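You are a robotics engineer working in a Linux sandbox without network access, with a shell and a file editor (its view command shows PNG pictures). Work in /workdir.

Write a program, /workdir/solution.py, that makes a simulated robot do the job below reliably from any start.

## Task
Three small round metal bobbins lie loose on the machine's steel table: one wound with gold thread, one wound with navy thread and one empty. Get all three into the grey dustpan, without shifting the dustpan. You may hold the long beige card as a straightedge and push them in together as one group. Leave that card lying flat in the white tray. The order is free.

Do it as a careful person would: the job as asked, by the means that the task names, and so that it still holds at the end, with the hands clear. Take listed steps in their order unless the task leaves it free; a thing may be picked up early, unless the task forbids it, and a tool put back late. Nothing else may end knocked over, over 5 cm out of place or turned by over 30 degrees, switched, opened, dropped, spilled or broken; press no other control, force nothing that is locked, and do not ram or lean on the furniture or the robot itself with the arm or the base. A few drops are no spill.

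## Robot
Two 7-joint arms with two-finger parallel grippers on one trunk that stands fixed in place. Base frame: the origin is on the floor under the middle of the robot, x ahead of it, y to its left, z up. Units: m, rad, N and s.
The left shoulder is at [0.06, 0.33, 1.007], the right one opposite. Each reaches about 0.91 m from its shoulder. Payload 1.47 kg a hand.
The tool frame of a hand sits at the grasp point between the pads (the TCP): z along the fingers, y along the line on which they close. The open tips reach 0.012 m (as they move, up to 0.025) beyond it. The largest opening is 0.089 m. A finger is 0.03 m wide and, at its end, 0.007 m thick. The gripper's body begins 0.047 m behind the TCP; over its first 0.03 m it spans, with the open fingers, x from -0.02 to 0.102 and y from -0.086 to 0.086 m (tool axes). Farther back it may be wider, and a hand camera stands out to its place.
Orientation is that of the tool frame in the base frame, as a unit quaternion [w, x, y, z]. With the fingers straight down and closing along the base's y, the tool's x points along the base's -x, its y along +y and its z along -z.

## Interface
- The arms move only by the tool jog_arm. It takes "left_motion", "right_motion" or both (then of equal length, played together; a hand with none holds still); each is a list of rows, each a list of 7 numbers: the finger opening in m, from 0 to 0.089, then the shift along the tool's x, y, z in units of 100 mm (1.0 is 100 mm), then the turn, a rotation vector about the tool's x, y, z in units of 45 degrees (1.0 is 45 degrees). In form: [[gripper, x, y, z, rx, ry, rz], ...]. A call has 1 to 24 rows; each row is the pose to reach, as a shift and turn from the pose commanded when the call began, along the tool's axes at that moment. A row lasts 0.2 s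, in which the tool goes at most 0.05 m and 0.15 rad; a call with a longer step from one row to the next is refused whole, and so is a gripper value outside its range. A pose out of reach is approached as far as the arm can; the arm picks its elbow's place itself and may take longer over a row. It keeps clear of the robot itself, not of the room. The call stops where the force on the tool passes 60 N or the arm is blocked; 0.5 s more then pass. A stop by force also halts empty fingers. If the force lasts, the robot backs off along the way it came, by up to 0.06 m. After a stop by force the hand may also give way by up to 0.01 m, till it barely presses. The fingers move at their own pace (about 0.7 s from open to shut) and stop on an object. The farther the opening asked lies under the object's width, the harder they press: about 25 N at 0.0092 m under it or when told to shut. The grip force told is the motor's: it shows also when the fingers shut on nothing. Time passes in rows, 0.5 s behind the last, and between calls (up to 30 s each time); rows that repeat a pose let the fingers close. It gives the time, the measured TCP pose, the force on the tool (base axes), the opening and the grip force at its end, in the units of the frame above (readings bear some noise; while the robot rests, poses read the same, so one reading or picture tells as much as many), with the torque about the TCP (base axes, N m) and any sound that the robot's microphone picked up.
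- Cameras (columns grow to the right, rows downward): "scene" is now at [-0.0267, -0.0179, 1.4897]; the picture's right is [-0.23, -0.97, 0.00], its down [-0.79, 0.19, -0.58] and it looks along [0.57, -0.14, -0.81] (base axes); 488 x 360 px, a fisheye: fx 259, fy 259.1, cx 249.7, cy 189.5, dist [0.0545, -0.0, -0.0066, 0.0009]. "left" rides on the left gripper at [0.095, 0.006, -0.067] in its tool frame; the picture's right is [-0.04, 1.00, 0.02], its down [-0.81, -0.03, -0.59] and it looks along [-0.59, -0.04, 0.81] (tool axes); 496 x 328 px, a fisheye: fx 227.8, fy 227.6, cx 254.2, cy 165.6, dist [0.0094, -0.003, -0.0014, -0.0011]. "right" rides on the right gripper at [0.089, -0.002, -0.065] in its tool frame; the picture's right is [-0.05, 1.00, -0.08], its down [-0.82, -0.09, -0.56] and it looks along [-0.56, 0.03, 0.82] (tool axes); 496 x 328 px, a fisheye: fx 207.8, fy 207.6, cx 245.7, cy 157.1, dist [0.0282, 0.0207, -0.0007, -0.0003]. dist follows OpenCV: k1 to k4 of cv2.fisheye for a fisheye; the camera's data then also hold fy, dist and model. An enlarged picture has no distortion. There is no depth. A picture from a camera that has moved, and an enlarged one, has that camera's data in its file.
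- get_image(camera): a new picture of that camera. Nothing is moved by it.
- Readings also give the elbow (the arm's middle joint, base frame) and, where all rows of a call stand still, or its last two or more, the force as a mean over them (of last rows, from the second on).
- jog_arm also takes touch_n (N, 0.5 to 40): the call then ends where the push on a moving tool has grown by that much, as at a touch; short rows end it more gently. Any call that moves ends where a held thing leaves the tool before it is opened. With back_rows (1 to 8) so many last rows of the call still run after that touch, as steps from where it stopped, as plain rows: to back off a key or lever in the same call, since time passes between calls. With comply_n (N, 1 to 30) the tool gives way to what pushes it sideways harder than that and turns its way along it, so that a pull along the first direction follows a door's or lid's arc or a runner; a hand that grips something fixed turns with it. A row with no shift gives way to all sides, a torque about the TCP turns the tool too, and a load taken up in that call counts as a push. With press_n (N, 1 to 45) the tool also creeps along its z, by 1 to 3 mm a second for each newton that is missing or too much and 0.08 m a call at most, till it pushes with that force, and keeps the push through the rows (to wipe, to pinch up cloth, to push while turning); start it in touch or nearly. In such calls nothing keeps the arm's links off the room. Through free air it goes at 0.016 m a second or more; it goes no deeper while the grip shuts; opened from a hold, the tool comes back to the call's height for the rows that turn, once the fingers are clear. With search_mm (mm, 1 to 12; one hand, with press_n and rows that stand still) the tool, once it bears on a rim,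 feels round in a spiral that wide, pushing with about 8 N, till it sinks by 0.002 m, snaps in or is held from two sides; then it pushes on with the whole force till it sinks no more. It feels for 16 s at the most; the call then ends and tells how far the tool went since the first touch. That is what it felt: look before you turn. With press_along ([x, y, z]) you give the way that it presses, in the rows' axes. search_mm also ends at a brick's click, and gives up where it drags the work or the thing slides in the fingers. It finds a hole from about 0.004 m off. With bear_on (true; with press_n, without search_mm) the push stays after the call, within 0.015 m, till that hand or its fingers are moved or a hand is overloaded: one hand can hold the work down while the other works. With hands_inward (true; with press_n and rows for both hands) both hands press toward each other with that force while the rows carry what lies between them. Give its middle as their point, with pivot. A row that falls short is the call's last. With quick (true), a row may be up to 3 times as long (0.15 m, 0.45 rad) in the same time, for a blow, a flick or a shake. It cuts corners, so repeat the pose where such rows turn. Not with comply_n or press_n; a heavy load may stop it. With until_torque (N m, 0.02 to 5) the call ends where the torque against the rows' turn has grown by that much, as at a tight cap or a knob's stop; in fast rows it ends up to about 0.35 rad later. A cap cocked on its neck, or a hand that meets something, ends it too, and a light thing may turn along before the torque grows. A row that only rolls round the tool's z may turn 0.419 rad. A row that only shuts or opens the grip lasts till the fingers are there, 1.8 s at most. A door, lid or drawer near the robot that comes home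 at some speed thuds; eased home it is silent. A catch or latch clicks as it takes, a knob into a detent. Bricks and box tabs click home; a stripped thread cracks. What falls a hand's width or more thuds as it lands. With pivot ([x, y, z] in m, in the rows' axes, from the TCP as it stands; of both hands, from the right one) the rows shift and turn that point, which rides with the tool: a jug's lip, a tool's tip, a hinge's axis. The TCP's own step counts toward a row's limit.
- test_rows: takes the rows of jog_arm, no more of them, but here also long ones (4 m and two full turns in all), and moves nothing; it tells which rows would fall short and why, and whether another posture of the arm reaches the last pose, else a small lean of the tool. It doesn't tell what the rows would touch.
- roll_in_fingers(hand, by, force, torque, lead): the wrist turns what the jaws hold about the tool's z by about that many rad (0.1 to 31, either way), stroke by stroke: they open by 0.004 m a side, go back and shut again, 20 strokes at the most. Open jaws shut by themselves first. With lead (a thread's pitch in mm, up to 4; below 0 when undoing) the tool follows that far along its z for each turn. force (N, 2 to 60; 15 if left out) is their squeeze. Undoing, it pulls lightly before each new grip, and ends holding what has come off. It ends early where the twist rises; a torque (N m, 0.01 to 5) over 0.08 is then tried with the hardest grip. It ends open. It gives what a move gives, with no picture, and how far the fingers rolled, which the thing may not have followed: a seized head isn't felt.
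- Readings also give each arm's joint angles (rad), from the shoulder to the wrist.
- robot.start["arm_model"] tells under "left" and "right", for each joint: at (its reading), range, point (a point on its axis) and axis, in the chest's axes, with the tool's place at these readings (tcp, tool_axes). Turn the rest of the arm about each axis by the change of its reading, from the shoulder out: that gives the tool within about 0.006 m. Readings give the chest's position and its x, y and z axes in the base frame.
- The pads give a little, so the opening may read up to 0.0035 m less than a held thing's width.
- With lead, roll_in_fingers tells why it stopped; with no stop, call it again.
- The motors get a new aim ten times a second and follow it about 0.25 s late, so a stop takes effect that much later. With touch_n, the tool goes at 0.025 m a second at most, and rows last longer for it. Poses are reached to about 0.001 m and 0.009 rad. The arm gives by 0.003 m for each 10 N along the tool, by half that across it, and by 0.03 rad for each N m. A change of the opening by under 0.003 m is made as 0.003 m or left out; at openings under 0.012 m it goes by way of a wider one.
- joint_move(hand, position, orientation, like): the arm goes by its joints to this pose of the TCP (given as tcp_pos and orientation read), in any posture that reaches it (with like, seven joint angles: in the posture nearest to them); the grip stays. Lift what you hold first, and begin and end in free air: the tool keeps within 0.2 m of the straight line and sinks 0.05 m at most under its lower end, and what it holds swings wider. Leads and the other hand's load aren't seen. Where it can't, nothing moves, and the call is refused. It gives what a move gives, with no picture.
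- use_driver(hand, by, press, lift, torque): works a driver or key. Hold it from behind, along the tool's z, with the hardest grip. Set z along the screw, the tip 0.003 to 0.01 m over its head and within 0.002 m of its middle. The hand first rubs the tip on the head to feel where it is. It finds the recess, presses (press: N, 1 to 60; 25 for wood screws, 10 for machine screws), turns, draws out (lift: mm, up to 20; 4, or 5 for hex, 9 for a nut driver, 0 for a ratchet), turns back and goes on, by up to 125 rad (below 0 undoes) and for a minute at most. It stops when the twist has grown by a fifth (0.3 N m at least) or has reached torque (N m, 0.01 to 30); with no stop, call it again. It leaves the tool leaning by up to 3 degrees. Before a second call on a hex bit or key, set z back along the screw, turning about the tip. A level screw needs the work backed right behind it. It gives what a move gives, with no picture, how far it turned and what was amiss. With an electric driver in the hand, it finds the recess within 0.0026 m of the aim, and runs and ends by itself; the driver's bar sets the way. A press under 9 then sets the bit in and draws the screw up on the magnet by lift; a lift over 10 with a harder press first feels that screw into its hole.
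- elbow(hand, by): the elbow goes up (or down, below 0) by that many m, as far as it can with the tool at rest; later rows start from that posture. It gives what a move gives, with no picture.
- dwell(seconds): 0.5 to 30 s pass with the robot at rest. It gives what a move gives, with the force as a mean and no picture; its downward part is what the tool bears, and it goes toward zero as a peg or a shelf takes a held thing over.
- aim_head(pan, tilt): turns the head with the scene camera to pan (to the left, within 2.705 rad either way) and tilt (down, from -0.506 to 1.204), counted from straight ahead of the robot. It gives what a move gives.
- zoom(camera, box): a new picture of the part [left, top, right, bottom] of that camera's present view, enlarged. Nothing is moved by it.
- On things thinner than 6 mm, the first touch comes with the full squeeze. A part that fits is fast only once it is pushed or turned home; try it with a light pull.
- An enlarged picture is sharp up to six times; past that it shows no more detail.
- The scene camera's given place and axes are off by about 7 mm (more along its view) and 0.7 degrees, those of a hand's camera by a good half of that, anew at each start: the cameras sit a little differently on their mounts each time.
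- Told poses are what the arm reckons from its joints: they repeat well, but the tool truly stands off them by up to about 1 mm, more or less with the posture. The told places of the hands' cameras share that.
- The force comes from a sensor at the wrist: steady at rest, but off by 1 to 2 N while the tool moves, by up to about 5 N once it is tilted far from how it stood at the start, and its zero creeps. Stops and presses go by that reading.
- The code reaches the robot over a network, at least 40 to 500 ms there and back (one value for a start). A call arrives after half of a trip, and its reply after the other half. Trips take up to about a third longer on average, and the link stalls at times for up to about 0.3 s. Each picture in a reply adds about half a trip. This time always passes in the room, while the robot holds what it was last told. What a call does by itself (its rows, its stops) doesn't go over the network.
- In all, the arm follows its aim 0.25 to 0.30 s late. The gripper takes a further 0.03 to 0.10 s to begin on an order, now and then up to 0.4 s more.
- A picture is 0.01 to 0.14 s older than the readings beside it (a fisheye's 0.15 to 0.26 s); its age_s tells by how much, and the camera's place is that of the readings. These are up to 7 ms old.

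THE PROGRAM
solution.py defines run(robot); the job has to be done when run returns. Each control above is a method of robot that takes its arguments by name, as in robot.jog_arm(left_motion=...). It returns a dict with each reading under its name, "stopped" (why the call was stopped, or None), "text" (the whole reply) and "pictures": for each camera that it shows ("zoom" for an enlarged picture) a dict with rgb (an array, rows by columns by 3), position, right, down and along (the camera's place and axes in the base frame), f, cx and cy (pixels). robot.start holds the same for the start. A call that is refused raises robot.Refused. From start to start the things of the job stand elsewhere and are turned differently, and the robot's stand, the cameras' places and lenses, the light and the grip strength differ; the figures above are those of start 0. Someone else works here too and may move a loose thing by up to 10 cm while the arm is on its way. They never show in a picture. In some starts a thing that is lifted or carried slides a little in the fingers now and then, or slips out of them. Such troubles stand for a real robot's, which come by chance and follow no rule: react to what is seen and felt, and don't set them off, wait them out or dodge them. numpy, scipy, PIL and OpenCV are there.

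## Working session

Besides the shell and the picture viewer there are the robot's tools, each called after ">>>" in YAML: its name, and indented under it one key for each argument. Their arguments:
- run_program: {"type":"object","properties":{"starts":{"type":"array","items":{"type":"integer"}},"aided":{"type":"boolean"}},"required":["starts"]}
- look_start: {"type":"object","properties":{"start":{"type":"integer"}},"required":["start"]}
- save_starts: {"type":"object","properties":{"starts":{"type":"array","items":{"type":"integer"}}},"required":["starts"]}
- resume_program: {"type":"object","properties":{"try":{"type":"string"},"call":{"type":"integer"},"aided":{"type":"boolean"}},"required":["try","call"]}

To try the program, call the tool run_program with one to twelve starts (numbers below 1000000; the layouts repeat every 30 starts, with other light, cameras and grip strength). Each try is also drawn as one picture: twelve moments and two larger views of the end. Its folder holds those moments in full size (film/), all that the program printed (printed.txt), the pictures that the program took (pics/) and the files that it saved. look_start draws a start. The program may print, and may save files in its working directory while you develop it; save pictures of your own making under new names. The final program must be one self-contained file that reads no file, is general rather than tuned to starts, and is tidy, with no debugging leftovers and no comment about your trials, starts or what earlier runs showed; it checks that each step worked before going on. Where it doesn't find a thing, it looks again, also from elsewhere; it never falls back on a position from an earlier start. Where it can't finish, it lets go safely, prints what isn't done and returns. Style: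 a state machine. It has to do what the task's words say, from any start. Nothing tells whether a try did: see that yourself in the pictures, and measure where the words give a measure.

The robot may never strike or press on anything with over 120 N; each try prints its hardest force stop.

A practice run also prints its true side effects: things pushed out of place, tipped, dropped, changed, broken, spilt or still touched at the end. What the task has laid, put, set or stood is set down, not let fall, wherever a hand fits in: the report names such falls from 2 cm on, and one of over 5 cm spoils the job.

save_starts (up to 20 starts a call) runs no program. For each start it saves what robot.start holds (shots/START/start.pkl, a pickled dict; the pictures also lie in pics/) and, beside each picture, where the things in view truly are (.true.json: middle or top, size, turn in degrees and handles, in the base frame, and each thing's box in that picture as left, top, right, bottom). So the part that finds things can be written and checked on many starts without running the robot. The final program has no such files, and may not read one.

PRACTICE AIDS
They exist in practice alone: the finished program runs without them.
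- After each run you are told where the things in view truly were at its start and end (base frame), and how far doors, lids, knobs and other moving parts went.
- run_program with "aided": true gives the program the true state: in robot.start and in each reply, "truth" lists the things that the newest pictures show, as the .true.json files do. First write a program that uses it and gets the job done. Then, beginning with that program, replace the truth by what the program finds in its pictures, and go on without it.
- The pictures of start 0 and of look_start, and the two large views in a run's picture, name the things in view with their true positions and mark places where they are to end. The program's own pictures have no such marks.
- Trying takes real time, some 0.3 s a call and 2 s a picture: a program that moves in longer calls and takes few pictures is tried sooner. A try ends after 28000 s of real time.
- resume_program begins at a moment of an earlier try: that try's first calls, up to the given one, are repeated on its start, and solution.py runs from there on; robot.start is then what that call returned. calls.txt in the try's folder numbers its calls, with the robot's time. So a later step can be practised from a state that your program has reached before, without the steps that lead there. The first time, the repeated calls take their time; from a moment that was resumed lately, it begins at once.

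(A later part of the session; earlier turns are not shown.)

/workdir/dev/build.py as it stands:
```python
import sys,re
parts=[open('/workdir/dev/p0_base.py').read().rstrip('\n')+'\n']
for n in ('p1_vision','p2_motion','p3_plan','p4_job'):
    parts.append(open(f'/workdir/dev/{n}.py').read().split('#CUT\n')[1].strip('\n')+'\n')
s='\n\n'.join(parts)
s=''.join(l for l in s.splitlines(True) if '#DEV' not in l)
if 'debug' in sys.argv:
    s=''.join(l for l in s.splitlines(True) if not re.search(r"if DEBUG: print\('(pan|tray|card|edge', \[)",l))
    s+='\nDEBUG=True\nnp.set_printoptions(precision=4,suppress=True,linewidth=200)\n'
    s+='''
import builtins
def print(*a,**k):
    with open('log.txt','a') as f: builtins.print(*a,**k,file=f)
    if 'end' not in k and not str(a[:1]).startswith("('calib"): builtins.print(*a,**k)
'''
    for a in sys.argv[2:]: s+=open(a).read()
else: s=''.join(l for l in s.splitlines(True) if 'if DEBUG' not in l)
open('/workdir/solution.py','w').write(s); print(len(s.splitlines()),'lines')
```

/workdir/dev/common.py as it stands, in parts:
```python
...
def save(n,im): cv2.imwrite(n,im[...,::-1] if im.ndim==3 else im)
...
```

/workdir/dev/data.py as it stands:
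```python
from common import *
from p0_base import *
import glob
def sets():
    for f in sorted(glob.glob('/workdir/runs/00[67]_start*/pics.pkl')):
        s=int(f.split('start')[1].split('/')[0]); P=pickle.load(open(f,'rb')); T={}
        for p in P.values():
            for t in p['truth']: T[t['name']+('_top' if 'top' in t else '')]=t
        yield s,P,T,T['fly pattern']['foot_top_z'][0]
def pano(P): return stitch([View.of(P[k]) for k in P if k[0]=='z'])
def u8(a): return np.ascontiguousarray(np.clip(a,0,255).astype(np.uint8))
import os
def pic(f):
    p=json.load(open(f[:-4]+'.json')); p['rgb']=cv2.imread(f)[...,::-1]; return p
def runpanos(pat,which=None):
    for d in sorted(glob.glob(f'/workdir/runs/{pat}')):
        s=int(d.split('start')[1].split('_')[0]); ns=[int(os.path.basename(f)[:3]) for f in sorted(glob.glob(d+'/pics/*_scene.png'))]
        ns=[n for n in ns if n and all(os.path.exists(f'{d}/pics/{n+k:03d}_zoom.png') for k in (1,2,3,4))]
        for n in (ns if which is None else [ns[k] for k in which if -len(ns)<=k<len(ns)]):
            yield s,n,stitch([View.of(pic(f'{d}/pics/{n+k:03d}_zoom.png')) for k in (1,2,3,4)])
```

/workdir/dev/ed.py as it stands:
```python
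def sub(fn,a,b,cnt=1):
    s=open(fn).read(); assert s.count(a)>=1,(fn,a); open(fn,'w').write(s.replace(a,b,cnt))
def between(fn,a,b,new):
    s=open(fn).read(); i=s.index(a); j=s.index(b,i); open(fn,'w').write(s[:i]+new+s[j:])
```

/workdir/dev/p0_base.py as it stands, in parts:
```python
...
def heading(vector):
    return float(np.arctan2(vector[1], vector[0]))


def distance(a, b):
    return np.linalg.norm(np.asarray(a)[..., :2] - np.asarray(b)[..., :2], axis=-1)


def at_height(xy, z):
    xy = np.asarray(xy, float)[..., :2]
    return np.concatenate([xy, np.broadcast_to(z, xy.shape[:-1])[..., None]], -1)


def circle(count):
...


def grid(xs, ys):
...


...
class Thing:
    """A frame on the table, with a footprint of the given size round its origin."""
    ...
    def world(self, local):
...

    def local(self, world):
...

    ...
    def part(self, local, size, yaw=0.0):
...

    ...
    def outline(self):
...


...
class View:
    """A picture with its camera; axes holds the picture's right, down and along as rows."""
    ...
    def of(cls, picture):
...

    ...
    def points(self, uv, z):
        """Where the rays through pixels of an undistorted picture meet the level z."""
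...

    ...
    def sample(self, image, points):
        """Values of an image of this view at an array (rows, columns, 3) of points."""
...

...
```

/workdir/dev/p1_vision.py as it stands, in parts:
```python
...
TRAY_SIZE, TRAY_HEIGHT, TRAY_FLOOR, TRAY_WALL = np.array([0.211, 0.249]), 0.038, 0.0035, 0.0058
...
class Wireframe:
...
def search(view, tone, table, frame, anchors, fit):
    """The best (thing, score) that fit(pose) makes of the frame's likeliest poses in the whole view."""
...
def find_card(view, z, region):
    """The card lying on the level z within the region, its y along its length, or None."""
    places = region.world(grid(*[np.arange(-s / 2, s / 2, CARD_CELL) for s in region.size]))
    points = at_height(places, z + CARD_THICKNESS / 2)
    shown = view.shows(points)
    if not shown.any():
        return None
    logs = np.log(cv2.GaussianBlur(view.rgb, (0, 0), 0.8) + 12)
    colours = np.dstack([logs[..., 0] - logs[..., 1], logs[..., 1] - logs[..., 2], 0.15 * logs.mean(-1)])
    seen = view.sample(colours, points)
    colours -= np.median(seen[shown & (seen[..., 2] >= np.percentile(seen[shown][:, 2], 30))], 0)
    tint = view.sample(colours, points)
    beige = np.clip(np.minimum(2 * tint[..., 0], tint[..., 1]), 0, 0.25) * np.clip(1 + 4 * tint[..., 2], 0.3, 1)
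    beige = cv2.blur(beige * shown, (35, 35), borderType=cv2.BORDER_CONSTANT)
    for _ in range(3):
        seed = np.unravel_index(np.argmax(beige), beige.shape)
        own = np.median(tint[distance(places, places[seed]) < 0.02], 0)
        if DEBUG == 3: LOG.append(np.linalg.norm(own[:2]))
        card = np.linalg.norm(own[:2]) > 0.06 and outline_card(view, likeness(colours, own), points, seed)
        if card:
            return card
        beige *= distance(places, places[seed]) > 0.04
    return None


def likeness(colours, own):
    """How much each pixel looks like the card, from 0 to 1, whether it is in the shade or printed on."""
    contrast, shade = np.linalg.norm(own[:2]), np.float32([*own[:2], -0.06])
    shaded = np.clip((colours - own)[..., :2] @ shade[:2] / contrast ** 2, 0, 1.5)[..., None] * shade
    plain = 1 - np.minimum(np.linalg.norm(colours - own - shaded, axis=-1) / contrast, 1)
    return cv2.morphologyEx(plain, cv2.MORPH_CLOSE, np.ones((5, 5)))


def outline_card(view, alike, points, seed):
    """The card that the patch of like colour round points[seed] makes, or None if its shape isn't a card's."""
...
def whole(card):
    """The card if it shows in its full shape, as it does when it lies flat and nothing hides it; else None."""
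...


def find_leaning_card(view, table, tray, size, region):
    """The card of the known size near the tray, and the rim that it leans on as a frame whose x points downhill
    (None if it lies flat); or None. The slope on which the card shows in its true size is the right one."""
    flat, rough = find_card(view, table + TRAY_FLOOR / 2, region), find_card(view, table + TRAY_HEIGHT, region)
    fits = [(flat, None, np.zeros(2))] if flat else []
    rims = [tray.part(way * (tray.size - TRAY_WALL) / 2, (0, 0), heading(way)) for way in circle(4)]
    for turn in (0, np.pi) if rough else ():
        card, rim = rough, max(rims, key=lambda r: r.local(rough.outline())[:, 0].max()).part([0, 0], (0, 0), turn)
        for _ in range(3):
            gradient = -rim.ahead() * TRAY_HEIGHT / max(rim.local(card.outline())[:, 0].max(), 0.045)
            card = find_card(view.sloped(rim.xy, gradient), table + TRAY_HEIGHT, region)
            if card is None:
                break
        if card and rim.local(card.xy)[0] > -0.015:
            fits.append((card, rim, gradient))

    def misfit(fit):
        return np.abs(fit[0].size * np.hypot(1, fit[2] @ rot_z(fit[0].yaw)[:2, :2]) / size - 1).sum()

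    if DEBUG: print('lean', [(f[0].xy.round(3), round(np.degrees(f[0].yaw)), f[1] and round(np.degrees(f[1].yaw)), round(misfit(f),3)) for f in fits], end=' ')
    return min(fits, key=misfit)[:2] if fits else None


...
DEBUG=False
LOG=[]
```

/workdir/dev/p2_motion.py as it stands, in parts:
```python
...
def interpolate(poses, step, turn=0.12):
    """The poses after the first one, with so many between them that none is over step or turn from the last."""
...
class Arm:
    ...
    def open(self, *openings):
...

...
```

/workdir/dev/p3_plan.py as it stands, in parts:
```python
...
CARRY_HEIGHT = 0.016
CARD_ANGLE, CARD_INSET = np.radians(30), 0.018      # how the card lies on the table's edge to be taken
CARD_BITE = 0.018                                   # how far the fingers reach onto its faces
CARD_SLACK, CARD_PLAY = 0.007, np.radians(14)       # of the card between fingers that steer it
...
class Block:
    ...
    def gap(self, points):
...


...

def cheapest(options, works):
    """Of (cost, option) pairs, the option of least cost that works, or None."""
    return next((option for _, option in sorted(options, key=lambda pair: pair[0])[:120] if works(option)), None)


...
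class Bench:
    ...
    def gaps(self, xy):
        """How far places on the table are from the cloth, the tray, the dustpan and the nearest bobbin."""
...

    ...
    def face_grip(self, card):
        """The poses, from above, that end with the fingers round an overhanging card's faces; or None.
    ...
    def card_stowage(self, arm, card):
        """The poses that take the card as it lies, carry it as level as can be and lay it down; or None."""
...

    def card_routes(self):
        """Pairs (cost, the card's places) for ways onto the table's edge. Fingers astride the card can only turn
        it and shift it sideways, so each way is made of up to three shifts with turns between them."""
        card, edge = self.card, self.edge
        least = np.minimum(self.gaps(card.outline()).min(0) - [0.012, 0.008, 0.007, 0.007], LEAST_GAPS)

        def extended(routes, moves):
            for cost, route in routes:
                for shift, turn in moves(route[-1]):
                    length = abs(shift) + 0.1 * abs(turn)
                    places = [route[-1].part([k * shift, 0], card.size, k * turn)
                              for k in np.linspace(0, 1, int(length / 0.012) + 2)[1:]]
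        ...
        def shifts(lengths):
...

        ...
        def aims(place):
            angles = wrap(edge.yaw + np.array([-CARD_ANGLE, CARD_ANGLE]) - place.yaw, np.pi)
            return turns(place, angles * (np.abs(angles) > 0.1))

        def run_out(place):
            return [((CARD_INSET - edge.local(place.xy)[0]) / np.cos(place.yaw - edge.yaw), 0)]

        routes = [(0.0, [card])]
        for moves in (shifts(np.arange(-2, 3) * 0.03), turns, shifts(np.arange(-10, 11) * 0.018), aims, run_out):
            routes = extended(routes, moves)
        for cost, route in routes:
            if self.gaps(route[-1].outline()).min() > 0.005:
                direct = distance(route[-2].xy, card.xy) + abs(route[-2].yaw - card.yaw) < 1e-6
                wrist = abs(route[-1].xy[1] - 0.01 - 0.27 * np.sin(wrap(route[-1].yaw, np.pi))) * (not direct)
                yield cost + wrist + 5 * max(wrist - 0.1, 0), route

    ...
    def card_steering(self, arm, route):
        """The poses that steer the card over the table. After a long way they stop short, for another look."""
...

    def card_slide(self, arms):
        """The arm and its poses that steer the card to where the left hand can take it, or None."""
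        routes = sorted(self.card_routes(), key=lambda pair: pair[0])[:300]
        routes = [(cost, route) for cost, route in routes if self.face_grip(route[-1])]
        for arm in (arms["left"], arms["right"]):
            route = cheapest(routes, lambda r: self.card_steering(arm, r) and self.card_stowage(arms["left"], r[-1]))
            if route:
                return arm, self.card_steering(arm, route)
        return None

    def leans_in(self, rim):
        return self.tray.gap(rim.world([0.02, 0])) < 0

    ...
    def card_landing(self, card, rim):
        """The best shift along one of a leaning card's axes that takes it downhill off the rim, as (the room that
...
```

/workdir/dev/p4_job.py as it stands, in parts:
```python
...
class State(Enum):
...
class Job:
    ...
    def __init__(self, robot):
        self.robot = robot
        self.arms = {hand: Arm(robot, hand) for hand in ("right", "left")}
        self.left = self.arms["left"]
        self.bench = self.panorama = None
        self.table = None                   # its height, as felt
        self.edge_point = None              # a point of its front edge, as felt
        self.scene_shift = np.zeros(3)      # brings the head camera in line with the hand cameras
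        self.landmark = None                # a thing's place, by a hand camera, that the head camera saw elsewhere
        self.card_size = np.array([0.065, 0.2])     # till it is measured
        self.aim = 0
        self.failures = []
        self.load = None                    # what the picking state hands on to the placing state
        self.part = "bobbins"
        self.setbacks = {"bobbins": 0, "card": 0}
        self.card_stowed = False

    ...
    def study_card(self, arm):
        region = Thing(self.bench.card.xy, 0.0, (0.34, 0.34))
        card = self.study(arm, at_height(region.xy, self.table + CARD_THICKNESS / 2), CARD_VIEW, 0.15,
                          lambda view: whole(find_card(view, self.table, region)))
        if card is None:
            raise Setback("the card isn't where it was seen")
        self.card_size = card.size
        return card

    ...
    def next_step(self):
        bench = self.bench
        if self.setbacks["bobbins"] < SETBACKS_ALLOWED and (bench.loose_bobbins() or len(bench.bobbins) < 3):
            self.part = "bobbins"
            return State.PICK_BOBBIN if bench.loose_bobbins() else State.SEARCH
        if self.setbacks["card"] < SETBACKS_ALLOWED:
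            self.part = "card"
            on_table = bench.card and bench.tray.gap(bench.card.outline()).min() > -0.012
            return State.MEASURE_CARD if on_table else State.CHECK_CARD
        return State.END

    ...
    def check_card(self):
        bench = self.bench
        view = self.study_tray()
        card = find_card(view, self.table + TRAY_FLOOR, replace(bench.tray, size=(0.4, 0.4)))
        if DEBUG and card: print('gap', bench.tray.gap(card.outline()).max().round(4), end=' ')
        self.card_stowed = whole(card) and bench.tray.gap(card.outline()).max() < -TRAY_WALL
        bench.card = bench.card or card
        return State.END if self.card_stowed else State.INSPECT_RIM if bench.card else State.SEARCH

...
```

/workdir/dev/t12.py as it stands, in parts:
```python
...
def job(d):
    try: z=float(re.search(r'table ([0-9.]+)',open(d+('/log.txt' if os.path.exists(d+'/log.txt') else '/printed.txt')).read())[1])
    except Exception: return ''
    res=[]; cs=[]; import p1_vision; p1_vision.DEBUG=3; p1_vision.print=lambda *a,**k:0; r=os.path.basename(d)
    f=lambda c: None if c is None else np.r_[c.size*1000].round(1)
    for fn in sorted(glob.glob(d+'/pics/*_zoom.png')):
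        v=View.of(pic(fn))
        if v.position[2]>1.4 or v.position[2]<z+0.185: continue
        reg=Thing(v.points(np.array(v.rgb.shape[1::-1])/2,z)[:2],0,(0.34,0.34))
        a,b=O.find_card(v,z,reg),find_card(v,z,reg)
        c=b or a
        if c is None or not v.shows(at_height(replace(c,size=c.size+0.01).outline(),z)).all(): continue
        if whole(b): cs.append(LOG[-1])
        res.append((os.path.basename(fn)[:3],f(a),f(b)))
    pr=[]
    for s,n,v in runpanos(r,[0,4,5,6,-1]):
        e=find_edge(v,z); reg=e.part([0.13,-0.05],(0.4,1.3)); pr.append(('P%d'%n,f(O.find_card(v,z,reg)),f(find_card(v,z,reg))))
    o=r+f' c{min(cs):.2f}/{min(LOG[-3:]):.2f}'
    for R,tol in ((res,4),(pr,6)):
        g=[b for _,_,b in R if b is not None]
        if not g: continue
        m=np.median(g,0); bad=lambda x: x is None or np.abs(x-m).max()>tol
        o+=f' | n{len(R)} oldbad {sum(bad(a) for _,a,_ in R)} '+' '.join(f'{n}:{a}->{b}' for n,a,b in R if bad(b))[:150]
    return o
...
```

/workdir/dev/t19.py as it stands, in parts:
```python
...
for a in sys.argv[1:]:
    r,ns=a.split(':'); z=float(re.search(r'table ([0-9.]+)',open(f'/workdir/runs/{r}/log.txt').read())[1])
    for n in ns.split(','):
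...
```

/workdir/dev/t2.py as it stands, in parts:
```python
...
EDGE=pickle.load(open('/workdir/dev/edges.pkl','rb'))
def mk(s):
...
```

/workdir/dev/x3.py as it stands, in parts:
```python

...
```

```bash
cd /workdir/dev && export OMP_NUM_THREADS=1 && python3 - <<'EOF'
from ed import *
between('p1_vision.py','    for _ in range(3):\n        seed','def likeness(','''    least = 0.7 * beige.max()
    while beige.max() > max(least, 0.01):
        seed = np.unravel_index(np.argmax(beige), beige.shape)
        own = np.median(tint[distance(places, places[seed]) < 0.02], 0)
        if DEBUG == 3: LOG.append(np.linalg.norm(own[:2]))
        card = np.linalg.norm(own[:2]) > 0.06 and outline_card(view, likeness(colours, own), points, seed)
        if card:
            return card
        beige, least = beige * (distance(places, places[seed]) > 0.04), 1.1 * least
    return None


''')
sub('t12.py',"for n,a,b in R if bad(b))","for n,a,b in R if (a is None)!=(b is None) or b is None or np.abs(a-b).max()>3)")
EOF
timeout 570 python3 t12.py '022_start14' '022_start26' '019_start92' '018*'
```

```text
018_start45 c0.18/0.18 | n8 oldbad 0  | n5 oldbad 1 
018_start52 c0.14/0.13 | n6 oldbad 0  | n5 oldbad 0 
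018_start55 c0.09/0.10 | n7 oldbad 0  | n5 oldbad 0 
018_start63 c0.16/0.15 | n7 oldbad 0  | n5 oldbad 0 
018_start65 c0.13/0.16 | n9 oldbad 3 141:[ 48.5 224.8]->None | n5 oldbad 1 
018_start88 c0.15/0.16 | n8 oldbad 0  | n5 oldbad 0 
019_start92 c0.15/0.15 | n8 oldbad 0  | n5 oldbad 0 
022_start14 c0.08/0.10 | n15 oldbad 15 099:None->[ 61.  199.5] 160:None->[ 53.4 238.5] 201:None->[ 50.5 239.9] 219:None->[ 50.6 239.8] 237:None->[ 50.4 239.1] 273:None->[ 43.1 239.5] 291:No | n5 oldbad 1 P5:[ 61.7 203.2]->[ 61.7 199.6] P339:None->[ 58.5 237.2]
022_start26 c0.16/0.14 | n15 oldbad 2 173:None->[ 98.  166.5] | n5 oldbad 1 
```

```bash
cd /workdir/dev && export OMP_NUM_THREADS=1 && cat > t11.py <<'EOF'
from t2 import *
import inspect,re
src=inspect.getsource(find_card).replace("    least = 0.7","    ims.append(np.vstack([u8(view.sample(view.rgb,points)),*[u8(np.dstack([a]*3)) for a in (100+tint[...,0]*800,100+tint[...,1]*400,beige*1500)]]))\n    least = 0.7").replace("        if card:","        print('seed',seed,own,beige.max())\n        if card:")
ims=[]; exec(src)
for a in sys.argv[1:]:
    r,ns=a.split(':'); z=float(re.search(r'table ([0-9.]+)',open(f'/workdir/runs/{r}/log.txt').read())[1])
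    for n in ns.split(','):
        v=View.of(pic(f'/workdir/runs/{r}/pics/{int(n):03d}_zoom.png')); LOG=[]
        print(n,find_card(v,z,Thing(v.points(np.array(v.rgb.shape[1::-1])/2,z)[:2],0,(0.4,0.4))))
save('a.png',np.hstack(ims))
EOF
python3 t11.py 022_start14:160,201,99 022_start26:173
```

```text
seed (np.int64(52), np.int64(44)) [ 0.057  0.127 -0.086] 0.057043098
seed (np.int64(169), np.int64(48)) [ 0.051  0.113 -0.07 ] 0.05296062
160 None
seed (np.int64(124), np.int64(39)) [ 0.061  0.101 -0.055] 0.06221639
201 Thing(xy=array([0.503, 0.21 ]), yaw=np.float64(-1.534914591670864), size=array([0.077, 0.237]))
seed (np.int64(126), np.int64(105)) [0.062 0.044 0.024] 0.04229364
99 Thing(xy=array([0.543, 0.006]), yaw=np.float64(1.431227633883141), size=array([0.061, 0.199]))
seed (np.int64(92), np.int64(17)) [ 0.049  0.095 -0.006] 0.08498727
173 Thing(xy=array([0.472, 0.193]), yaw=np.float64(0.5538145464531103), size=array([0.076, 0.149]))
```

View /workdir/dev/a.png

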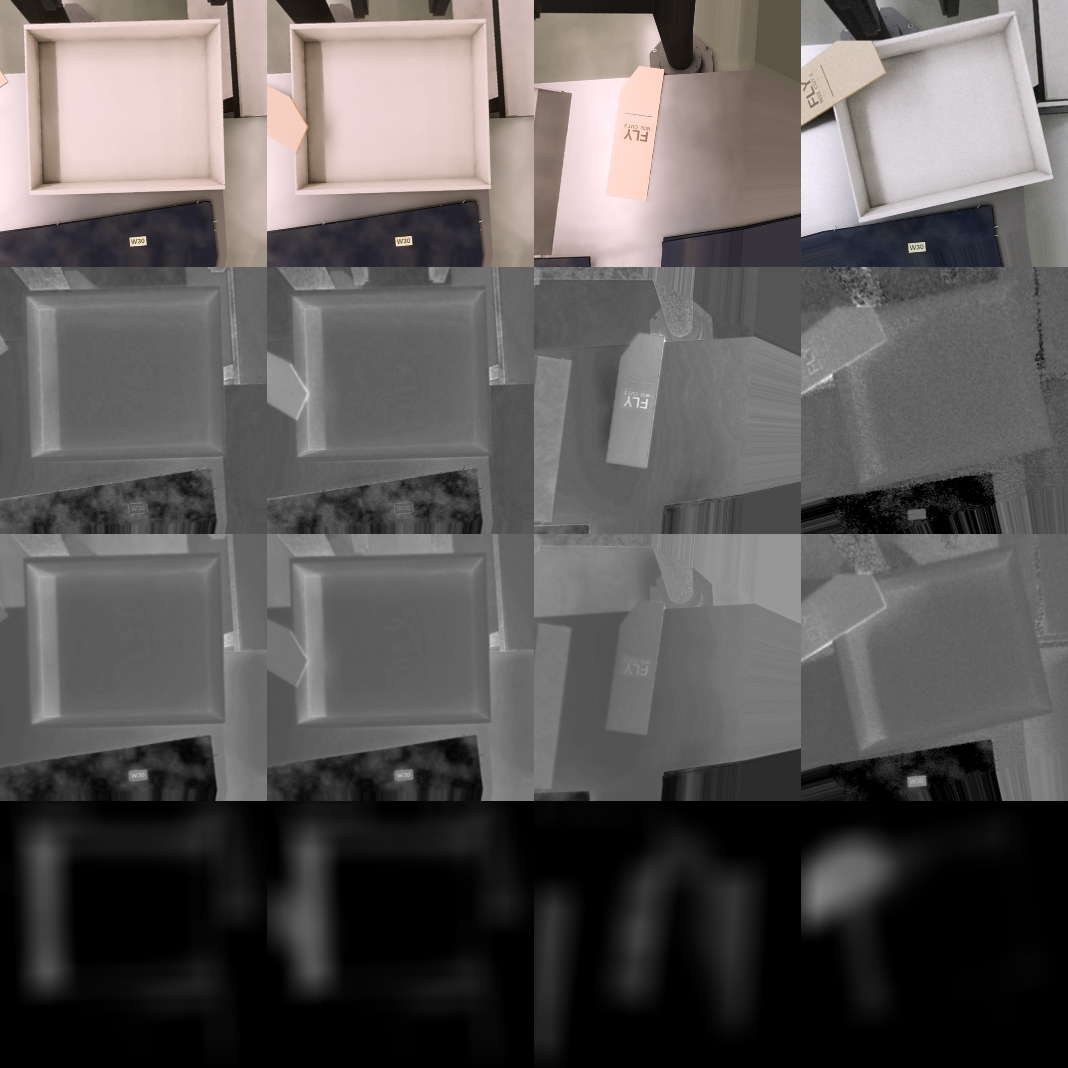

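```bash
cd /workdir/dev && export OMP_NUM_THREADS=1 && cat > t20.py <<'EOF'
from t2 import *
import re
# colours of the tray's inside, by brightness, in hand views into the tray
for d in sorted(glob.glob('/workdir/runs/022*')+glob.glob('/workdir/runs/019*')):
    s=int(d.split('start')[1]); k=30+s%30
    if k not in EDGE: continue
    b,L,R=mk(k); z=float(re.search(r'table ([0-9.]+)',open(d+'/log.txt').read())[1])
    for fn in sorted(glob.glob(d+'/pics/*_zoom.png')):
        v=View.of(pic(fn))
        if v.position[2]>1.4 or v.position[2]<z+0.28 or distance(v.points(np.array(v.rgb.shape[1::-1])/2,z),b.tray.xy)>0.05: continue
        p=v.sample(cv2.GaussianBlur(v.rgb,(0,0),1.5),at_height(b.tray.world(grid(np.linspace(-.085,.085,80),np.linspace(-.112,.112,100))),z+0.004)).reshape(-1,3); g=p.mean(1)
        q=[p[(g>=np.percentile(g,a))&(g<=np.percentile(g,c))].mean(0) for a,c in ((1,4),(50,90))]
        o=f'{s:3d} {q[0].round()} {q[1].round()}'
        for f in (lambda v:np.log(v+12), lambda v:np.log(v+12)-np.log(1-(v/262)**2.2)/2.2, lambda v:np.log(v+12)-np.log(1-(v/262)**4)/4):
            o+=' | '+' '.join(f'{x:6.3f}' for c in q for x in -np.diff(f(c)))
        print(o); break
EOF
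python3 t20.py
```

```text
100 [104. 102.  89.] [180. 182. 170.] |  0.016  0.122 -0.009  0.063 |  0.019  0.139 -0.017  0.111 |  0.017  0.125 -0.012  0.081
 66 [97. 96. 88.] [174. 177. 178.] |  0.012  0.080 -0.016 -0.007 |  0.013  0.091 -0.028 -0.012 |  0.012  0.082 -0.021 -0.009
 67 [148. 142. 122.] [217. 218. 207.] |  0.039  0.141 -0.003  0.047 |  0.055  0.185 -0.009  0.132 |  0.044  0.152 -0.006  0.085
 69 [141. 136. 126.] [217. 213. 211.] |  0.036  0.073  0.017  0.012 |  0.049  0.095  0.052  0.034 |  0.039  0.078  0.033  0.022
 71 [125. 117. 104.] [198. 194. 193.] |  0.061  0.105  0.018  0.004 |  0.076  0.125  0.038  0.008 |  0.064  0.109  0.026  0.005
 72 [124. 124. 107.] [212. 214. 209.] |  0.007  0.129 -0.012  0.022 |  0.009  0.157 -0.034  0.062 |  0.007  0.134 -0.022  0.040
 73 [119. 110.  95.] [203. 201. 200.] |  0.068  0.135  0.009  0.005 |  0.083  0.157  0.021  0.012 |  0.071  0.139  0.014  0.008
 90 [148. 152. 152.] [198. 206. 212.] | -0.027 -0.002 -0.034 -0.028 | -0.038 -0.003 -0.081 -0.073 | -0.030 -0.002 -0.054 -0.048
 91 [125. 110. 104.] [218. 199. 205.] |  0.112  0.055  0.085 -0.031 |  0.137  0.064  0.224 -0.074 |  0.117  0.056  0.146 -0.049
 92 [158. 146. 137.] [250. 234. 238.] |  0.074  0.058  0.060 -0.015 |  0.108  0.080  0.409 -0.075 |  0.084  0.064  0.239 -0.045
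 94 [117. 111.  94.] [211. 207. 190.] |  0.043  0.146  0.019  0.080 |  0.052  0.170  0.049  0.182 |  0.045  0.150  0.032  0.122
 98 [133. 125. 117.] [215. 203. 207.] |  0.061  0.062  0.055 -0.017 |  0.079  0.077  0.145 -0.043 |  0.065  0.065  0.095 -0.028
 14 [155. 132. 116.] [239. 215. 213.] |  0.147  0.120  0.099  0.011 |  0.205  0.151  0.395  0.031 |  0.162  0.127  0.242  0.020
 16 [106. 101.  95.] [183. 180. 183.] |  0.039  0.059  0.015 -0.015 |  0.046  0.067  0.027 -0.028 |  0.040  0.060  0.019 -0.020
 17 [173. 158. 150.] [241. 225. 223.] |  0.086  0.050  0.066  0.007 |  0.139  0.075  0.306  0.025 |  0.103  0.058  0.184  0.016
 18 [135. 121. 101.] [222. 211. 196.] |  0.096  0.168  0.051  0.069 |  0.124  0.201  0.156  0.167 |  0.103  0.174  0.099  0.111
 19 [135. 135. 119.] [213. 215. 200.] |  0.003  0.111 -0.008  0.068 |  0.004  0.142 -0.022  0.176 |  0.004  0.118 -0.014  0.115
 20 [141. 136. 129.] [208. 206. 207.] |  0.031  0.051  0.011 -0.008 |  0.043  0.067  0.027 -0.021 |  0.034  0.055  0.018 -0.014
 21 [113. 110.  94.] [206. 213. 206.] |  0.024  0.137 -0.028  0.030 |  0.028  0.159 -0.075  0.081 |  0.024  0.141 -0.048  0.053
 23 [142. 138. 134.] [216. 215. 224.] |  0.030  0.022  0.006 -0.038 |  0.041  0.030  0.018 -0.123 |  0.033  0.024  0.012 -0.077
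 24 [138. 125. 121.] [223. 205. 211.] |  0.090  0.033  0.077 -0.026 |  0.118  0.042  0.223 -0.068 |  0.097  0.035  0.143 -0.045
 27 [130. 123. 108.] [195. 190. 183.] |  0.047  0.119  0.028  0.031 |  0.060  0.145  0.059  0.061 |  0.050  0.124  0.040  0.042
```

```bash
cd /workdir/dev && export OMP_NUM_THREADS=1 && python3 - <<'EOF'
from ed import *
between('p1_vision.py','    beige = np.clip(np.minimum(2','def likeness(','''    lit = tint[..., :2] + np.minimum(tint[..., 2:], 0) * [0.45, 1.15]       # shade makes all things look warmer
    beige = np.clip(np.minimum(2 * lit[..., 0], lit[..., 1]), 0, 0.25) * shown
    seed = np.unravel_index(np.argmax(cv2.blur(beige, (35, 35), borderType=cv2.BORDER_CONSTANT)), beige.shape)
    own = np.median(tint[distance(places, places[seed]) < 0.02], 0)
    if DEBUG == 3: bb = cv2.blur(beige, (35, 35), borderType=cv2.BORDER_CONSTANT); LOG.append((bb.max(), (bb * (distance(places, places[seed]) > 0.2)).max(), np.linalg.norm(own[:2])))
    return outline_card(view, likeness(colours, own), points, seed) if np.linalg.norm(own[:2]) > 0.05 else None


''')
sub('t12.py',"""        if c is None or not""","""        if c is None: ns.append(LOG[-1][0])
        if c is None or not""")
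sub('t12.py',"cs=[];","cs=[]; ns=[0];")
sub('t12.py',"f' c{min(cs):.2f}/{min(LOG[-3:]):.2f}'","f' {np.array(min(cs))} {np.array(min(LOG[-4:]))} none {np.median(ns):.3f}'")
EOF
timeout 575 python3 t12.py '022*' '019*' '018*'
```

```text
018_start45 [0.143 0.    0.175] [0.157 0.033 0.181] none 0.001 | n8 oldbad 0  | n5 oldbad 1 
018_start52 [0.103 0.    0.142] [0.108 0.027 0.134] none 0.000 | n6 oldbad 0  | n5 oldbad 0 
018_start55 [0.069 0.002 0.089] [0.075 0.024 0.093] none 0.001 | n7 oldbad 0  | n5 oldbad 0 
018_start63 [0.135 0.002 0.159] [0.119 0.026 0.149] none 0.004 | n7 oldbad 0  | n5 oldbad 0 
018_start65 [0.091 0.001 0.125] [0.126 0.038 0.156] none 0.011 | n9 oldbad 3 141:[ 48.5 224.8]->None | n5 oldbad 1 
018_start88 [0.123 0.005 0.154] [0.125 0.04  0.158] none 0.005 | n8 oldbad 0  | n5 oldbad 0 
019_start100 [0.115 0.008 0.133] [0.127 0.033 0.149] none 0.012 | n6 oldbad 0  | n5 oldbad 0 
019_start66 [0.1   0.002 0.122] [0.115 0.024 0.142] none 0.063 | n18 oldbad 4 191:[ 74.1 131.6]->[ 72.7 140.1] | n5 oldbad 0 
019_start67 [0.096 0.002 0.129] [0.116 0.029 0.141] none 0.009 | n8 oldbad 0  | n5 oldbad 1 
019_start69 [0.111 0.001 0.136] [0.13  0.026 0.151] none 0.010 | n6 oldbad 0  | n5 oldbad 2 
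019_start71 [0.128 0.    0.146] [0.154 0.033 0.175] none 0.008 | n22 oldbad 0  | n5 oldbad 0 
019_start72 [0.092 0.002 0.121] [0.116 0.023 0.132] none 0.001 | n8 oldbad 0  | n5 oldbad 1 
019_start73 [0.119 0.    0.153] [0.124 0.045 0.15 ] none 0.015 | n6 oldbad 0  | n5 oldbad 0 
019_start90 [0.119 0.    0.152] [0.134 0.025 0.154] none 0.003 | n7 oldbad 0  | n5 oldbad 0 
019_start91 [0.12  0.    0.145] [0.135 0.025 0.153] none 0.008 | n10 oldbad 0  | n5 oldbad 0 P120:[ 68.4 199.1]->[ 71.7 199.1]
019_start92 [0.128 0.    0.145] [0.128 0.024 0.149] none 0.036 | n8 oldbad 0  | n5 oldbad 0 
019_start94 [0.122 0.    0.15 ] [0.14  0.027 0.16 ] none 0.004 | n6 oldbad 1  | n5 oldbad 0 
019_start98 [0.097 0.004 0.115] [0.096 0.025 0.112] none 0.001 | n22 oldbad 14  | n5 oldbad 2 
022_start14 [0.04  0.    0.081] [0.064 0.035 0.099] none 0.082 | n20 oldbad 14 099:None->[ 61.  199.6] 103:None->[ 63.7 199.9] 201:None->[ 50.6 240.1] 204:[ 45.2 215.2]->None 219:None->[ 44.6 240.6] 237:None->[ 43.3 240.6] 240:[  | n5 oldbad 1 P5:[ 61.7 203.2]->[ 61.7 199.6] P339:None->[ 58.4 236.9]
022_start16 [0.151 0.015 0.182] [0.145 0.033 0.172] none 0.001 | n8 oldbad 2  | n5 oldbad 0 
022_start17 [0.073 0.    0.102] [0.096 0.026 0.127] none 0.001 | n11 oldbad 2  | n5 oldbad 1 
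022_start18 [0.138 0.019 0.168] [0.166 0.038 0.192] none 0.006 | n12 oldbad 2 101:None->[ 47.1 227.7] | n5 oldbad 0 
022_start19 [0.103 0.01  0.127] [0.113 0.03  0.133] none 0.000 | n10 oldbad 1  | n5 oldbad 1 
022_start20 [0.107 0.003 0.128] [0.125 0.022 0.147] none 0.059 | n13 oldbad 0  | n5 oldbad 0 
022_start21 [0.121 0.015 0.146] [0.127 0.033 0.147] none 0.004 | n37 oldbad 17  | n5 oldbad 2 P344:[ 70.6 199. ]->[ 70.4 194.5]
022_start23 [0.104 0.    0.129] [0.123 0.027 0.154] none 0.024 | n12 oldbad 4  | n5 oldbad 0 
022_start24 [0.106 0.001 0.135] [0.126 0.034 0.158] none 0.043 | n15 oldbad 6  | n5 oldbad 1 
022_start26 [0.125 0.018 0.188] [0.126 0.025 0.143] none 0.011 | n15 oldbad 2 196:None->[ 46.2 242.7] | n5 oldbad 1 
022_start27 [0.115 0.005 0.139] [0.155 0.033 0.178] none 0.001 | n13 oldbad 4  | n5 oldbad 1 
022_start29 [0.116 0.001 0.151] [0.143 0.033 0.176] none 0.000 | n11 oldbad 2  | n5 oldbad 0 
```

```bash
cd /workdir/dev && export OMP_NUM_THREADS=1 && python3 - <<'EOF'
from ed import *
between('p1_vision.py','    seed = np.unravel_index(np.argmax(cv2.blur','def likeness(','''    beige = cv2.blur(cv2.medianBlur(np.uint8(1000 * beige), 21) / 1000, (27, 27), borderType=cv2.BORDER_CONSTANT)
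    seed = np.unravel_index(np.argmax(beige), beige.shape)
    own = np.median(tint[distance(places, places[seed]) < 0.02], 0)
    if DEBUG == 3: LOG.append((beige.max(), (beige * (distance(places, places[seed]) > 0.2)).max(), np.linalg.norm(own[:2])))
    return outline_card(view, likeness(colours, own), points, seed) if beige[seed] > 0.024 else None


''')
sub('t12.py',"[:150]","[:250]")
EOF
timeout 575 python3 t12.py '022*' '019*' '018*' | sed 's/oldbad [0-9]*//g' | grep -e '->'
```

```text
018_start65 [0.094 0.    0.133] [0.127 0.039 0.158] none 0.002 | n9  141:[ 48.5 224.8]->None | n5  
019_start69 [0.114 0.    0.14 ] [0.133 0.026 0.154] none 0.013 | n6   | n5  P174:[ 64.2 184.9]->[ 64.1 193.2] P174:[ 64.2 184.9]->[ 64.1 193.2]
019_start91 [0.121 0.    0.151] [0.13  0.026 0.155] none 0.008 | n10   | n5  P5:[ 68.4 199.3]->[ 71.8 199. ]
022_start14 [0.033 0.001 0.057] [0.063 0.036 0.105] none 0.041 | n14  099:None->[ 61.1 199.7] 103:None->[ 63.6 199.8] 204:[ 45.2 215.2]->None 240:[ 45.4 215.8]->None 276:[ 56.7 147.1]->None 309:None->[ 45.4 240.5] 312:[ 53.4 148.7]->None 330:[ 48.3 150.1]->None | n5  P339:None->[ 60.6 237.2]
022_start16 [0.153 0.007 0.183] [0.147 0.042 0.175] none 0.000 | n8  182:[ 74.6 206.3]->[ 74.3 200.5] | n5  
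022_start18 [0.138 0.003 0.17 ] [0.168 0.039 0.194] none 0.000 | n11   | n5  P167:[ 66.8 211.5]->[ 67.1 203.3]
022_start21 [0.125 0.015 0.151] [0.127 0.037 0.149] none 0.002 | n37  263:[ 69.  204.7]->[ 69.  215.2] 274:[ 68.8 214.9]->[ 69.  221.8] 285:[ 68.7 210.3]->[ 69.1 218.7] 287:[ 68.9 214.4]->[ 69. 229.] 289:[ 69.2 215.3]->[ 68.8 206.9] 300:[ 68.8 224.5]->[ 68.9 228.7] 311:[ 69.2 218.4]->[ 68.6 209.8] 313:[ 68.9 221.8]->[  | n5  
```

```bash
cd /workdir/dev && export OMP_NUM_THREADS=1 && python3 - <<'EOF'
from ed import *
sub('p1_vision.py','    return min(fits, key=misfit)[:2] if fits else None','    return min(fits, key=misfit)[:2] if any(misfit(fit) < 0.2 for fit in fits) else None')
sub('p4_job.py','''        self.card_size = np.array([0.065, 0.2])     # till it is measured
''','''        self.card_size = None               # as measured on the table
''')
sub('p4_job.py','''        self.card_size = card.size
''','''        if self.card_size is None:
            self.card_size = card.size
''')
sub('p4_job.py','''            on_table = bench.card and bench.tray.gap(bench.card.outline()).min() > -0.012
            return State.MEASURE_CARD if on_table else State.CHECK_CARD
''','''            if self.card_size is None:
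                return State.MEASURE_CARD if bench.card else State.SEARCH
            beside_tray = bench.card and bench.tray.gap(bench.card.outline()).min() > 0.004
            return State.MEASURE_CARD if beside_tray else State.CHECK_CARD
''')
sub('p4_job.py','''        self.card_stowed = whole(card) and bench.tray.gap(card.outline()).max() < -TRAY_WALL
''','''        self.card_stowed = (card is not None and np.abs(card.size - self.card_size).max() < 0.008
                            and bench.tray.gap(card.outline()).max() < -TRAY_WALL)
''')
EOF
cat > t21.py <<'EOF'
from t2 import *
s=33
b,L,R=mk(s); A={'left':L,'right':R}; b.bobbins=(); print(card(b,A)); c0=b.card; print(b.tray,b.pan,b.edge,c0)
ap,carry,lay=b.card_stowage(L,c0); g=ap[-1]; loc=(at_height(c0.xy,b.table)-g.position)@g.axes
rng=np.random.default_rng(s)
for p in interpolate(carry,0.02,0.1)[5::2][:4]:
    xy=(p.position+p.axes@loc)[:2]+rng.normal(0,0.008,2); c=Thing(xy,heading(p.axes[:,2])+rng.normal(0,0.08),c0.size); gap=b.tray.gap(c.outline())
    rims=[b.tray.part(w*(b.tray.size-TRAY_WALL)/2,(0,0),heading(w)) for w in circle(4)]
    rim=max(rims,key=lambda r:r.local(c.outline())[:,0].max())
    room,way,ln=b.card_landing(c,rim); b.card=Thing(c.xy+way*(ln-0.013),c.yaw,c.size)
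    rs=sorted(b.card_routes(),key=lambda p:p[0]); print(b.card,b.gaps(b.card.outline()).min(0),len(rs),sum(bool(b.face_grip(r[-1])) for _,r in rs[:300]),sum(bool(b.card_stowage(L,r[-1])) for _,r in rs[:40]), sum(bool(b.card_steering(L,r)) for _,r in rs[:40]))
EOF
python3 t21.py
```

```text
l4 0.7s l1 0.1s OK y -0.04 a 26 wrist -0.14 pitch 22 room [0.121 0.034 0.049 0.174]
Thing(xy=array([0.587, 0.176]), yaw=np.float64(0.08726646259971638), size=array([0.218, 0.257])) Thing(xy=array([ 0.548, -0.312]), yaw=np.float64(1.413716694115407), size=(0.216, 0.245)) Thing(xy=array([0.442, 0.003]), yaw=-0.12681577087779985, size=(0.0, 0.0)) Thing(xy=array([ 0.455, -0.037]), yaw=0.4568655038674343, size=array([0.061, 0.203]))
Thing(xy=array([ 0.527, -0.065]), yaw=0.5039722993673097, size=array([0.061, 0.203])) [0.043 0.001 0.034 0.131] 12 10 10 10
Thing(xy=array([ 0.551, -0.063]), yaw=0.5133299946537426, size=array([0.061, 0.203])) [0.019 0.001 0.04  0.136] 4 0 0 4
Thing(xy=array([ 0.594, -0.059]), yaw=0.5563647226190938, size=array([0.061, 0.203])) [-0.026  0.002  0.053  0.156] 2 2 2 0
Thing(xy=array([ 0.593, -0.059]), yaw=0.33101167710959434, size=array([0.061, 0.203])) [-0.01   0.     0.045  0.142] 4 0 0 0
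```

```bash
cd /workdir/dev && export OMP_NUM_THREADS=1 && python3 - <<'EOF'
from ed import *
sub('p3_plan.py','''    def card_routes(self):
        """Pairs (cost, the card's places) for ways onto the table's edge. Fingers astride the card can only turn
        it and shift it sideways, so each way is made of up to three shifts with turns between them."""''',
'''    def card_routes(self, tacks):
        """Pairs (cost, the card's places) for ways onto the table's edge. Fingers astride the card can only turn it
        and shift it sideways, so a way is made of up to so many short shifts and two long ones, with turns between."""''')
sub('p3_plan.py','''        for moves in (shifts(np.arange(-2, 3) * 0.03), turns, shifts(np.arange(-10, 11) * 0.018), aims, run_out):
            routes = extended(routes, moves)
''','''        for _ in range(tacks):
            cells = {}
            for cost, route in by_cost(extended(extended(routes, shifts(np.arange(-3, 4) * 0.02)), turns)):
                cells.setdefault((*np.rint(route[-1].xy / 0.012), round(route[-1].yaw / np.pi * 12) % 12), (cost, route))
            routes = list(cells.values())[:300]
        for moves in (shifts(np.arange(-10, 11) * 0.018), aims, run_out):
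            routes = extended(routes, moves)
''')
sub('p3_plan.py','''def cheapest(options, works):''','''def by_cost(options):
    return sorted(options, key=lambda pair: pair[0])


def cheapest(options, works):''')
sub('p3_plan.py','in sorted(options, key=lambda pair: pair[0])[:120]','in by_cost(options)[:120]')
between('p3_plan.py','        routes = sorted(self.card_routes()','    def leans_in','''        for tacks in (1, 3):
            routes = [(cost, route) for cost, route in by_cost(self.card_routes(tacks))[:300] if self.face_grip(route[-1])]
            for arm in (arms["left"], arms["right"]):
                route = cheapest(routes, lambda r: self.card_steering(arm, r) and self.card_stowage(arms["left"], r[-1]))
                if route:
                    return arm, self.card_steering(arm, route)
        return None

''')
sub('t2.py','b.card_routes()','b.card_routes(1)')
sub('t21.py','rs=sorted(b.card_routes()','t0=time.time(); rs=sorted(b.card_routes(3)')
open('t21.py','a').write("    print(time.time()-t0,rs and (rs[0][0],[(p.xy.round(3),round(np.degrees(p.yaw))) for p in rs[0][1]]))\n")
EOF
python3 t21.py
```

```text
l4 0.5s l1 0.1s OK y -0.04 a 26 wrist -0.14 pitch 22 room [0.121 0.034 0.049 0.174]
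Thing(xy=array([0.587, 0.176]), yaw=np.float64(0.08726646259971638), size=array([0.218, 0.257])) Thing(xy=array([ 0.548, -0.312]), yaw=np.float64(1.413716694115407), size=(0.216, 0.245)) Thing(xy=array([0.442, 0.003]), yaw=-0.12681577087779985, size=(0.0, 0.0)) Thing(xy=array([ 0.455, -0.037]), yaw=0.4568655038674343, size=array([0.061, 0.203]))
Thing(xy=array([ 0.527, -0.065]), yaw=0.5039722993673097, size=array([0.061, 0.203])) [0.043 0.001 0.034 0.131] 75 61 40 33
19.651458501815796 (np.float64(1.5598208245778284), [(array([ 0.527, -0.065]), 29), (array([ 0.527, -0.065]), 29), (array([ 0.527, -0.065]), 104), (array([ 0.517, -0.026]), 104), (array([ 0.517, -0.026]), 59), (array([ 0.486, -0.078]), 59), (array([ 0.486, -0.078]), 104), (array([ 0.473, -0.025]), 104), (array([ 0.473, -0.025]), 23), (array([ 0.456, -0.033]), 23)])
Thing(xy=array([ 0.551, -0.063]), yaw=0.5133299946537426, size=array([0.061, 0.203])) [0.019 0.001 0.04  0.136] 2 1 1 2
17.42792820930481 (np.float64(2.5448398526406697), [(array([ 0.551, -0.063]), 29), (array([ 0.551, -0.063]), 29), (array([ 0.551, -0.063]), 104), (array([ 0.546, -0.044]), 104), (array([ 0.546, -0.044]), 59), (array([ 0.515, -0.095]), 59), (array([ 0.515, -0.095]), 104), (array([ 0.502, -0.043]), 104), (array([ 0.502, -0.043]), 23), (array([ 0.452, -0.064]), 23)])
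Thing(xy=array([ 0.594, -0.059]), yaw=0.5563647226190938, size=array([0.061, 0.203])) [-0.026  0.002  0.053  0.156] 5 3 3 0
19.123685598373413 (np.float64(2.916925356214695), [(array([ 0.594, -0.059]), 32), (array([ 0.56, -0.08]), 32), (array([ 0.56, -0.08]), 107), (array([ 0.548, -0.041]), 107), (array([ 0.548, -0.041]), 62), (array([ 0.52 , -0.094]), 62), (array([ 0.52 , -0.094]), 107), (array([ 0.504, -0.043]), 107), (array([ 0.504, -0.043]), 23), (array([ 0.451, -0.065]), 23)])
Thing(xy=array([ 0.593, -0.059]), yaw=0.33101167710959434, size=array([0.061, 0.203])) [-0.01   0.     0.045  0.142] 7 2 2 0
22.259368896484375 (np.float64(4.441947889646913), [(array([ 0.593, -0.059]), 19), (array([ 0.593, -0.059]), 19), (array([ 0.593, -0.059]), 19), (array([ 0.593, -0.059]), 19), (array([ 0.593, -0.059]), 19), (array([ 0.593, -0.059]), 19), (array([ 0.593, -0.059]), 4), (array([ 0.467, -0.068]), 4), (array([ 0.467, -0.068]), 23), (array([ 0.45 , -0.075]), 23)])
```

```bash
cd /workdir/dev && export OMP_NUM_THREADS=1 && cat > t22.py <<'EOF'
from t2 import *
for s in (33,36,48):
  b,L,R=mk(s); b.bobbins=()
  print(s,np.degrees(b.edge.yaw))
  for a in (-60,-52,-45,-38,-30,-22,22,30,38,45,52):
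    o=f'{a:4d} '
    for y in np.arange(-0.16,0.1,0.01):
        c=b.edge.part([CARD_INSET,y],b.card.size,np.radians(a)); free=b.gaps(c.outline()).min()>0.005
        ch='S' if b.card_stowage(L,c) else 'G' if b.face_grip(c) else 'X'
        o+=ch if free else ch.lower()
    print(o)
EOF
python3 t22.py
```

```text
33 -7.266008446995987
 -60 gGGGGGXXXXXXXxxxxxxxxxxxxx
 -52 gGGGGGGGXXXXxxxxxxxxxxxxxx
 -45 ggGGGGGGGGGxxxxxxxxxxxxxxx
 -38 ssSGGGGGGGgggggxxxxxxxxxxx
 -30 sssSSSSSSSsssssggggxxxxxxx
 -22 sssssSSSSSsssssssssssssxxx
  22 xxxxxssssSSSSSSSSsssssssss
  30 xxxxxxxxXSSSSSSSSSssssssss
  38 xxxxxxxxXXXXXXSSSSssssssss
  45 xxxxxxxXXXXXXXXXXXssssssss
  52 xxxxxxxXXXXXXXXXXXxxxxxxxx
36 -4.858462919034276
 -60 GGGGGGGGXXXXXXXXXXXXXXxxxx
 -52 GGGGGGGGGGGXXXXXXXXXXxxxxx
 -45 GGGGGGGGGGGGGGXXXXXXXxxxxx
 -38 SSSSSGGGGGGGGGGGGGXXxxxxxx
 -30 SSSSSSSSSSSSSSSSSGGGggxxxx
 -22 SSSSSSSSSSSSSSSSSSSSssssss
  22 XXXXXXXXSSSSSSSSSSSSssssss
  30 XXXXXXXXXXXXXSSSSSSSSSssss
  38 XXXXXXXXXXXXXXXXXXSSSSSSss
  45 XXXXXXXXXXXXXXXXXXXXXSSSSs
  52 XXXXXXXXXXXXXXXXXXXXXXXXXx
48 -5.710593137499632
 -60 GGGGGGXXXXXXXXXXXxxxxxxxxx
 -52 GGGGGGGGGXXXXXXXxxxxxxxxxx
 -45 ggGGGGGGGGGGXXXxxxxxxxxxxx
 -38 sssSSSGGGGGGGGGgxxxxxxxxxx
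 -30 sssSSSSSSSSSSSssssssxxxxxx
 -22 sssSSSSSSSSSSSssssssssssxx
  22 xxxXXXSSSSSSSssssssxxxxxxx
  30 xxxXXXXXXXXSSssssssggxxxxx
  38 xxXXXXXXXXXXXXxsssssggxxxx
  45 xxXXXXXXXXXXXXXXxxxssggggx
  52 xXXXXXXXXXXXXXXXXxxxxxxxxx
```

```bash
cd /workdir/dev && export OMP_NUM_THREADS=1 && python3 - <<'EOF'
from ed import *
between('p3_plan.py','    def card_routes(','        card, edge = self.card','''    def card_routes(self, slant):
        """Pairs (cost, the card's places) for ways onto the table's edge, to lie there at that slant. Fingers astride
        the card can only turn it and shift it sideways, so a way is made of up to three shifts with turns between."""
''')
between('p3_plan.py','        for _ in range(tacks):','            routes = extended(routes, moves)','''        for moves in (shifts(np.arange(-2, 3) * 0.03), turns, shifts(np.arange(-10, 11) * 0.018), aims, run_out):
''')
sub('p3_plan.py','np.array([-CARD_ANGLE, CARD_ANGLE])','np.array([-slant, slant])')
sub('p3_plan.py','''CARD_ANGLE, CARD_INSET = np.radians(30), 0.018      # how the card lies on the table's edge to be taken
''','''CARD_SLANTS, CARD_INSET = np.radians([30, 23]), 0.018   # how the card lies on the table's edge to be taken
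''')
sub('p3_plan.py','for tacks in (1, 3):','for slant in CARD_SLANTS:')
sub('p3_plan.py','self.card_routes(tacks)','self.card_routes(slant)')
sub('t2.py','b.card_routes(1)','b.card_routes(0.52)')
sub('t21.py','b.card_routes(3)','b.card_routes(0.4)')
EOF
python3 t21.py | tail -8
```

```text
Thing(xy=array([ 0.527, -0.065]), yaw=0.5039722993673097, size=array([0.061, 0.203])) [0.043 0.001 0.034 0.131] 6 6 6 6
1.0559420585632324 (np.float64(2.457673632337935), [(array([ 0.527, -0.065]), 29), (array([ 0.501, -0.08 ]), 29), (array([ 0.501, -0.08 ]), 104), (array([ 0.492, -0.045]), 104), (array([ 0.492, -0.045]), 16), (array([ 0.453, -0.056]), 16)])
Thing(xy=array([ 0.551, -0.063]), yaw=0.5133299946537426, size=array([0.061, 0.203])) [0.019 0.001 0.04  0.136] 6 6 6 6
1.02878737449646 (np.float64(4.002316009226262), [(array([ 0.551, -0.063]), 29), (array([ 0.551, -0.063]), 29), (array([ 0.551, -0.063]), -1), (array([ 0.479, -0.062]), -1), (array([ 0.479, -0.062]), 16), (array([ 0.451, -0.07 ]), 16)])
Thing(xy=array([ 0.594, -0.059]), yaw=0.5563647226190938, size=array([0.061, 0.203])) [-0.026  0.002  0.053  0.156] 4 4 4 2
0.9997255802154541 (np.float64(4.300319195318125), [(array([ 0.594, -0.059]), 32), (array([ 0.594, -0.059]), 32), (array([ 0.594, -0.059]), 2), (array([ 0.468, -0.063]), 2), (array([ 0.468, -0.063]), 16), (array([ 0.451, -0.067]), 16)])
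Thing(xy=array([ 0.593, -0.059]), yaw=0.33101167710959434, size=array([0.061, 0.203])) [-0.01   0.     0.045  0.142] 4 4 4 3
1.243762731552124 (np.float64(4.079110936058719), [(array([ 0.593, -0.059]), 19), (array([ 0.593, -0.059]), 19), (array([ 0.593, -0.059]), 4), (array([ 0.467, -0.068]), 4), (array([ 0.467, -0.068]), 16), (array([ 0.45 , -0.073]), 16)])
```

```bash
cd /workdir/dev && cat >> x3.py <<'EOF'
import pickle
def dumping(name):
    plain=getattr(Job,name)
    def f(self):
        try: return plain(self)
        finally:
            b=self.bench; t=lambda x:x and (x.xy,x.yaw,x.size)
            with open('bench.pkl','ab') as o: pickle.dump((name,self.left.reading['time_s'],b.table,t(b.edge),t(b.pan),t(b.tray),t(b.card)),o)
    setattr(Job,name,f)
dumping('inspect_rim'); dumping('slide_card')
EOF
python3 build.py debug x3.py; df -h /workdir | tail -1
```

```text
1596 lines
/dev/vda        252G  3.0G   79G   4% /
```

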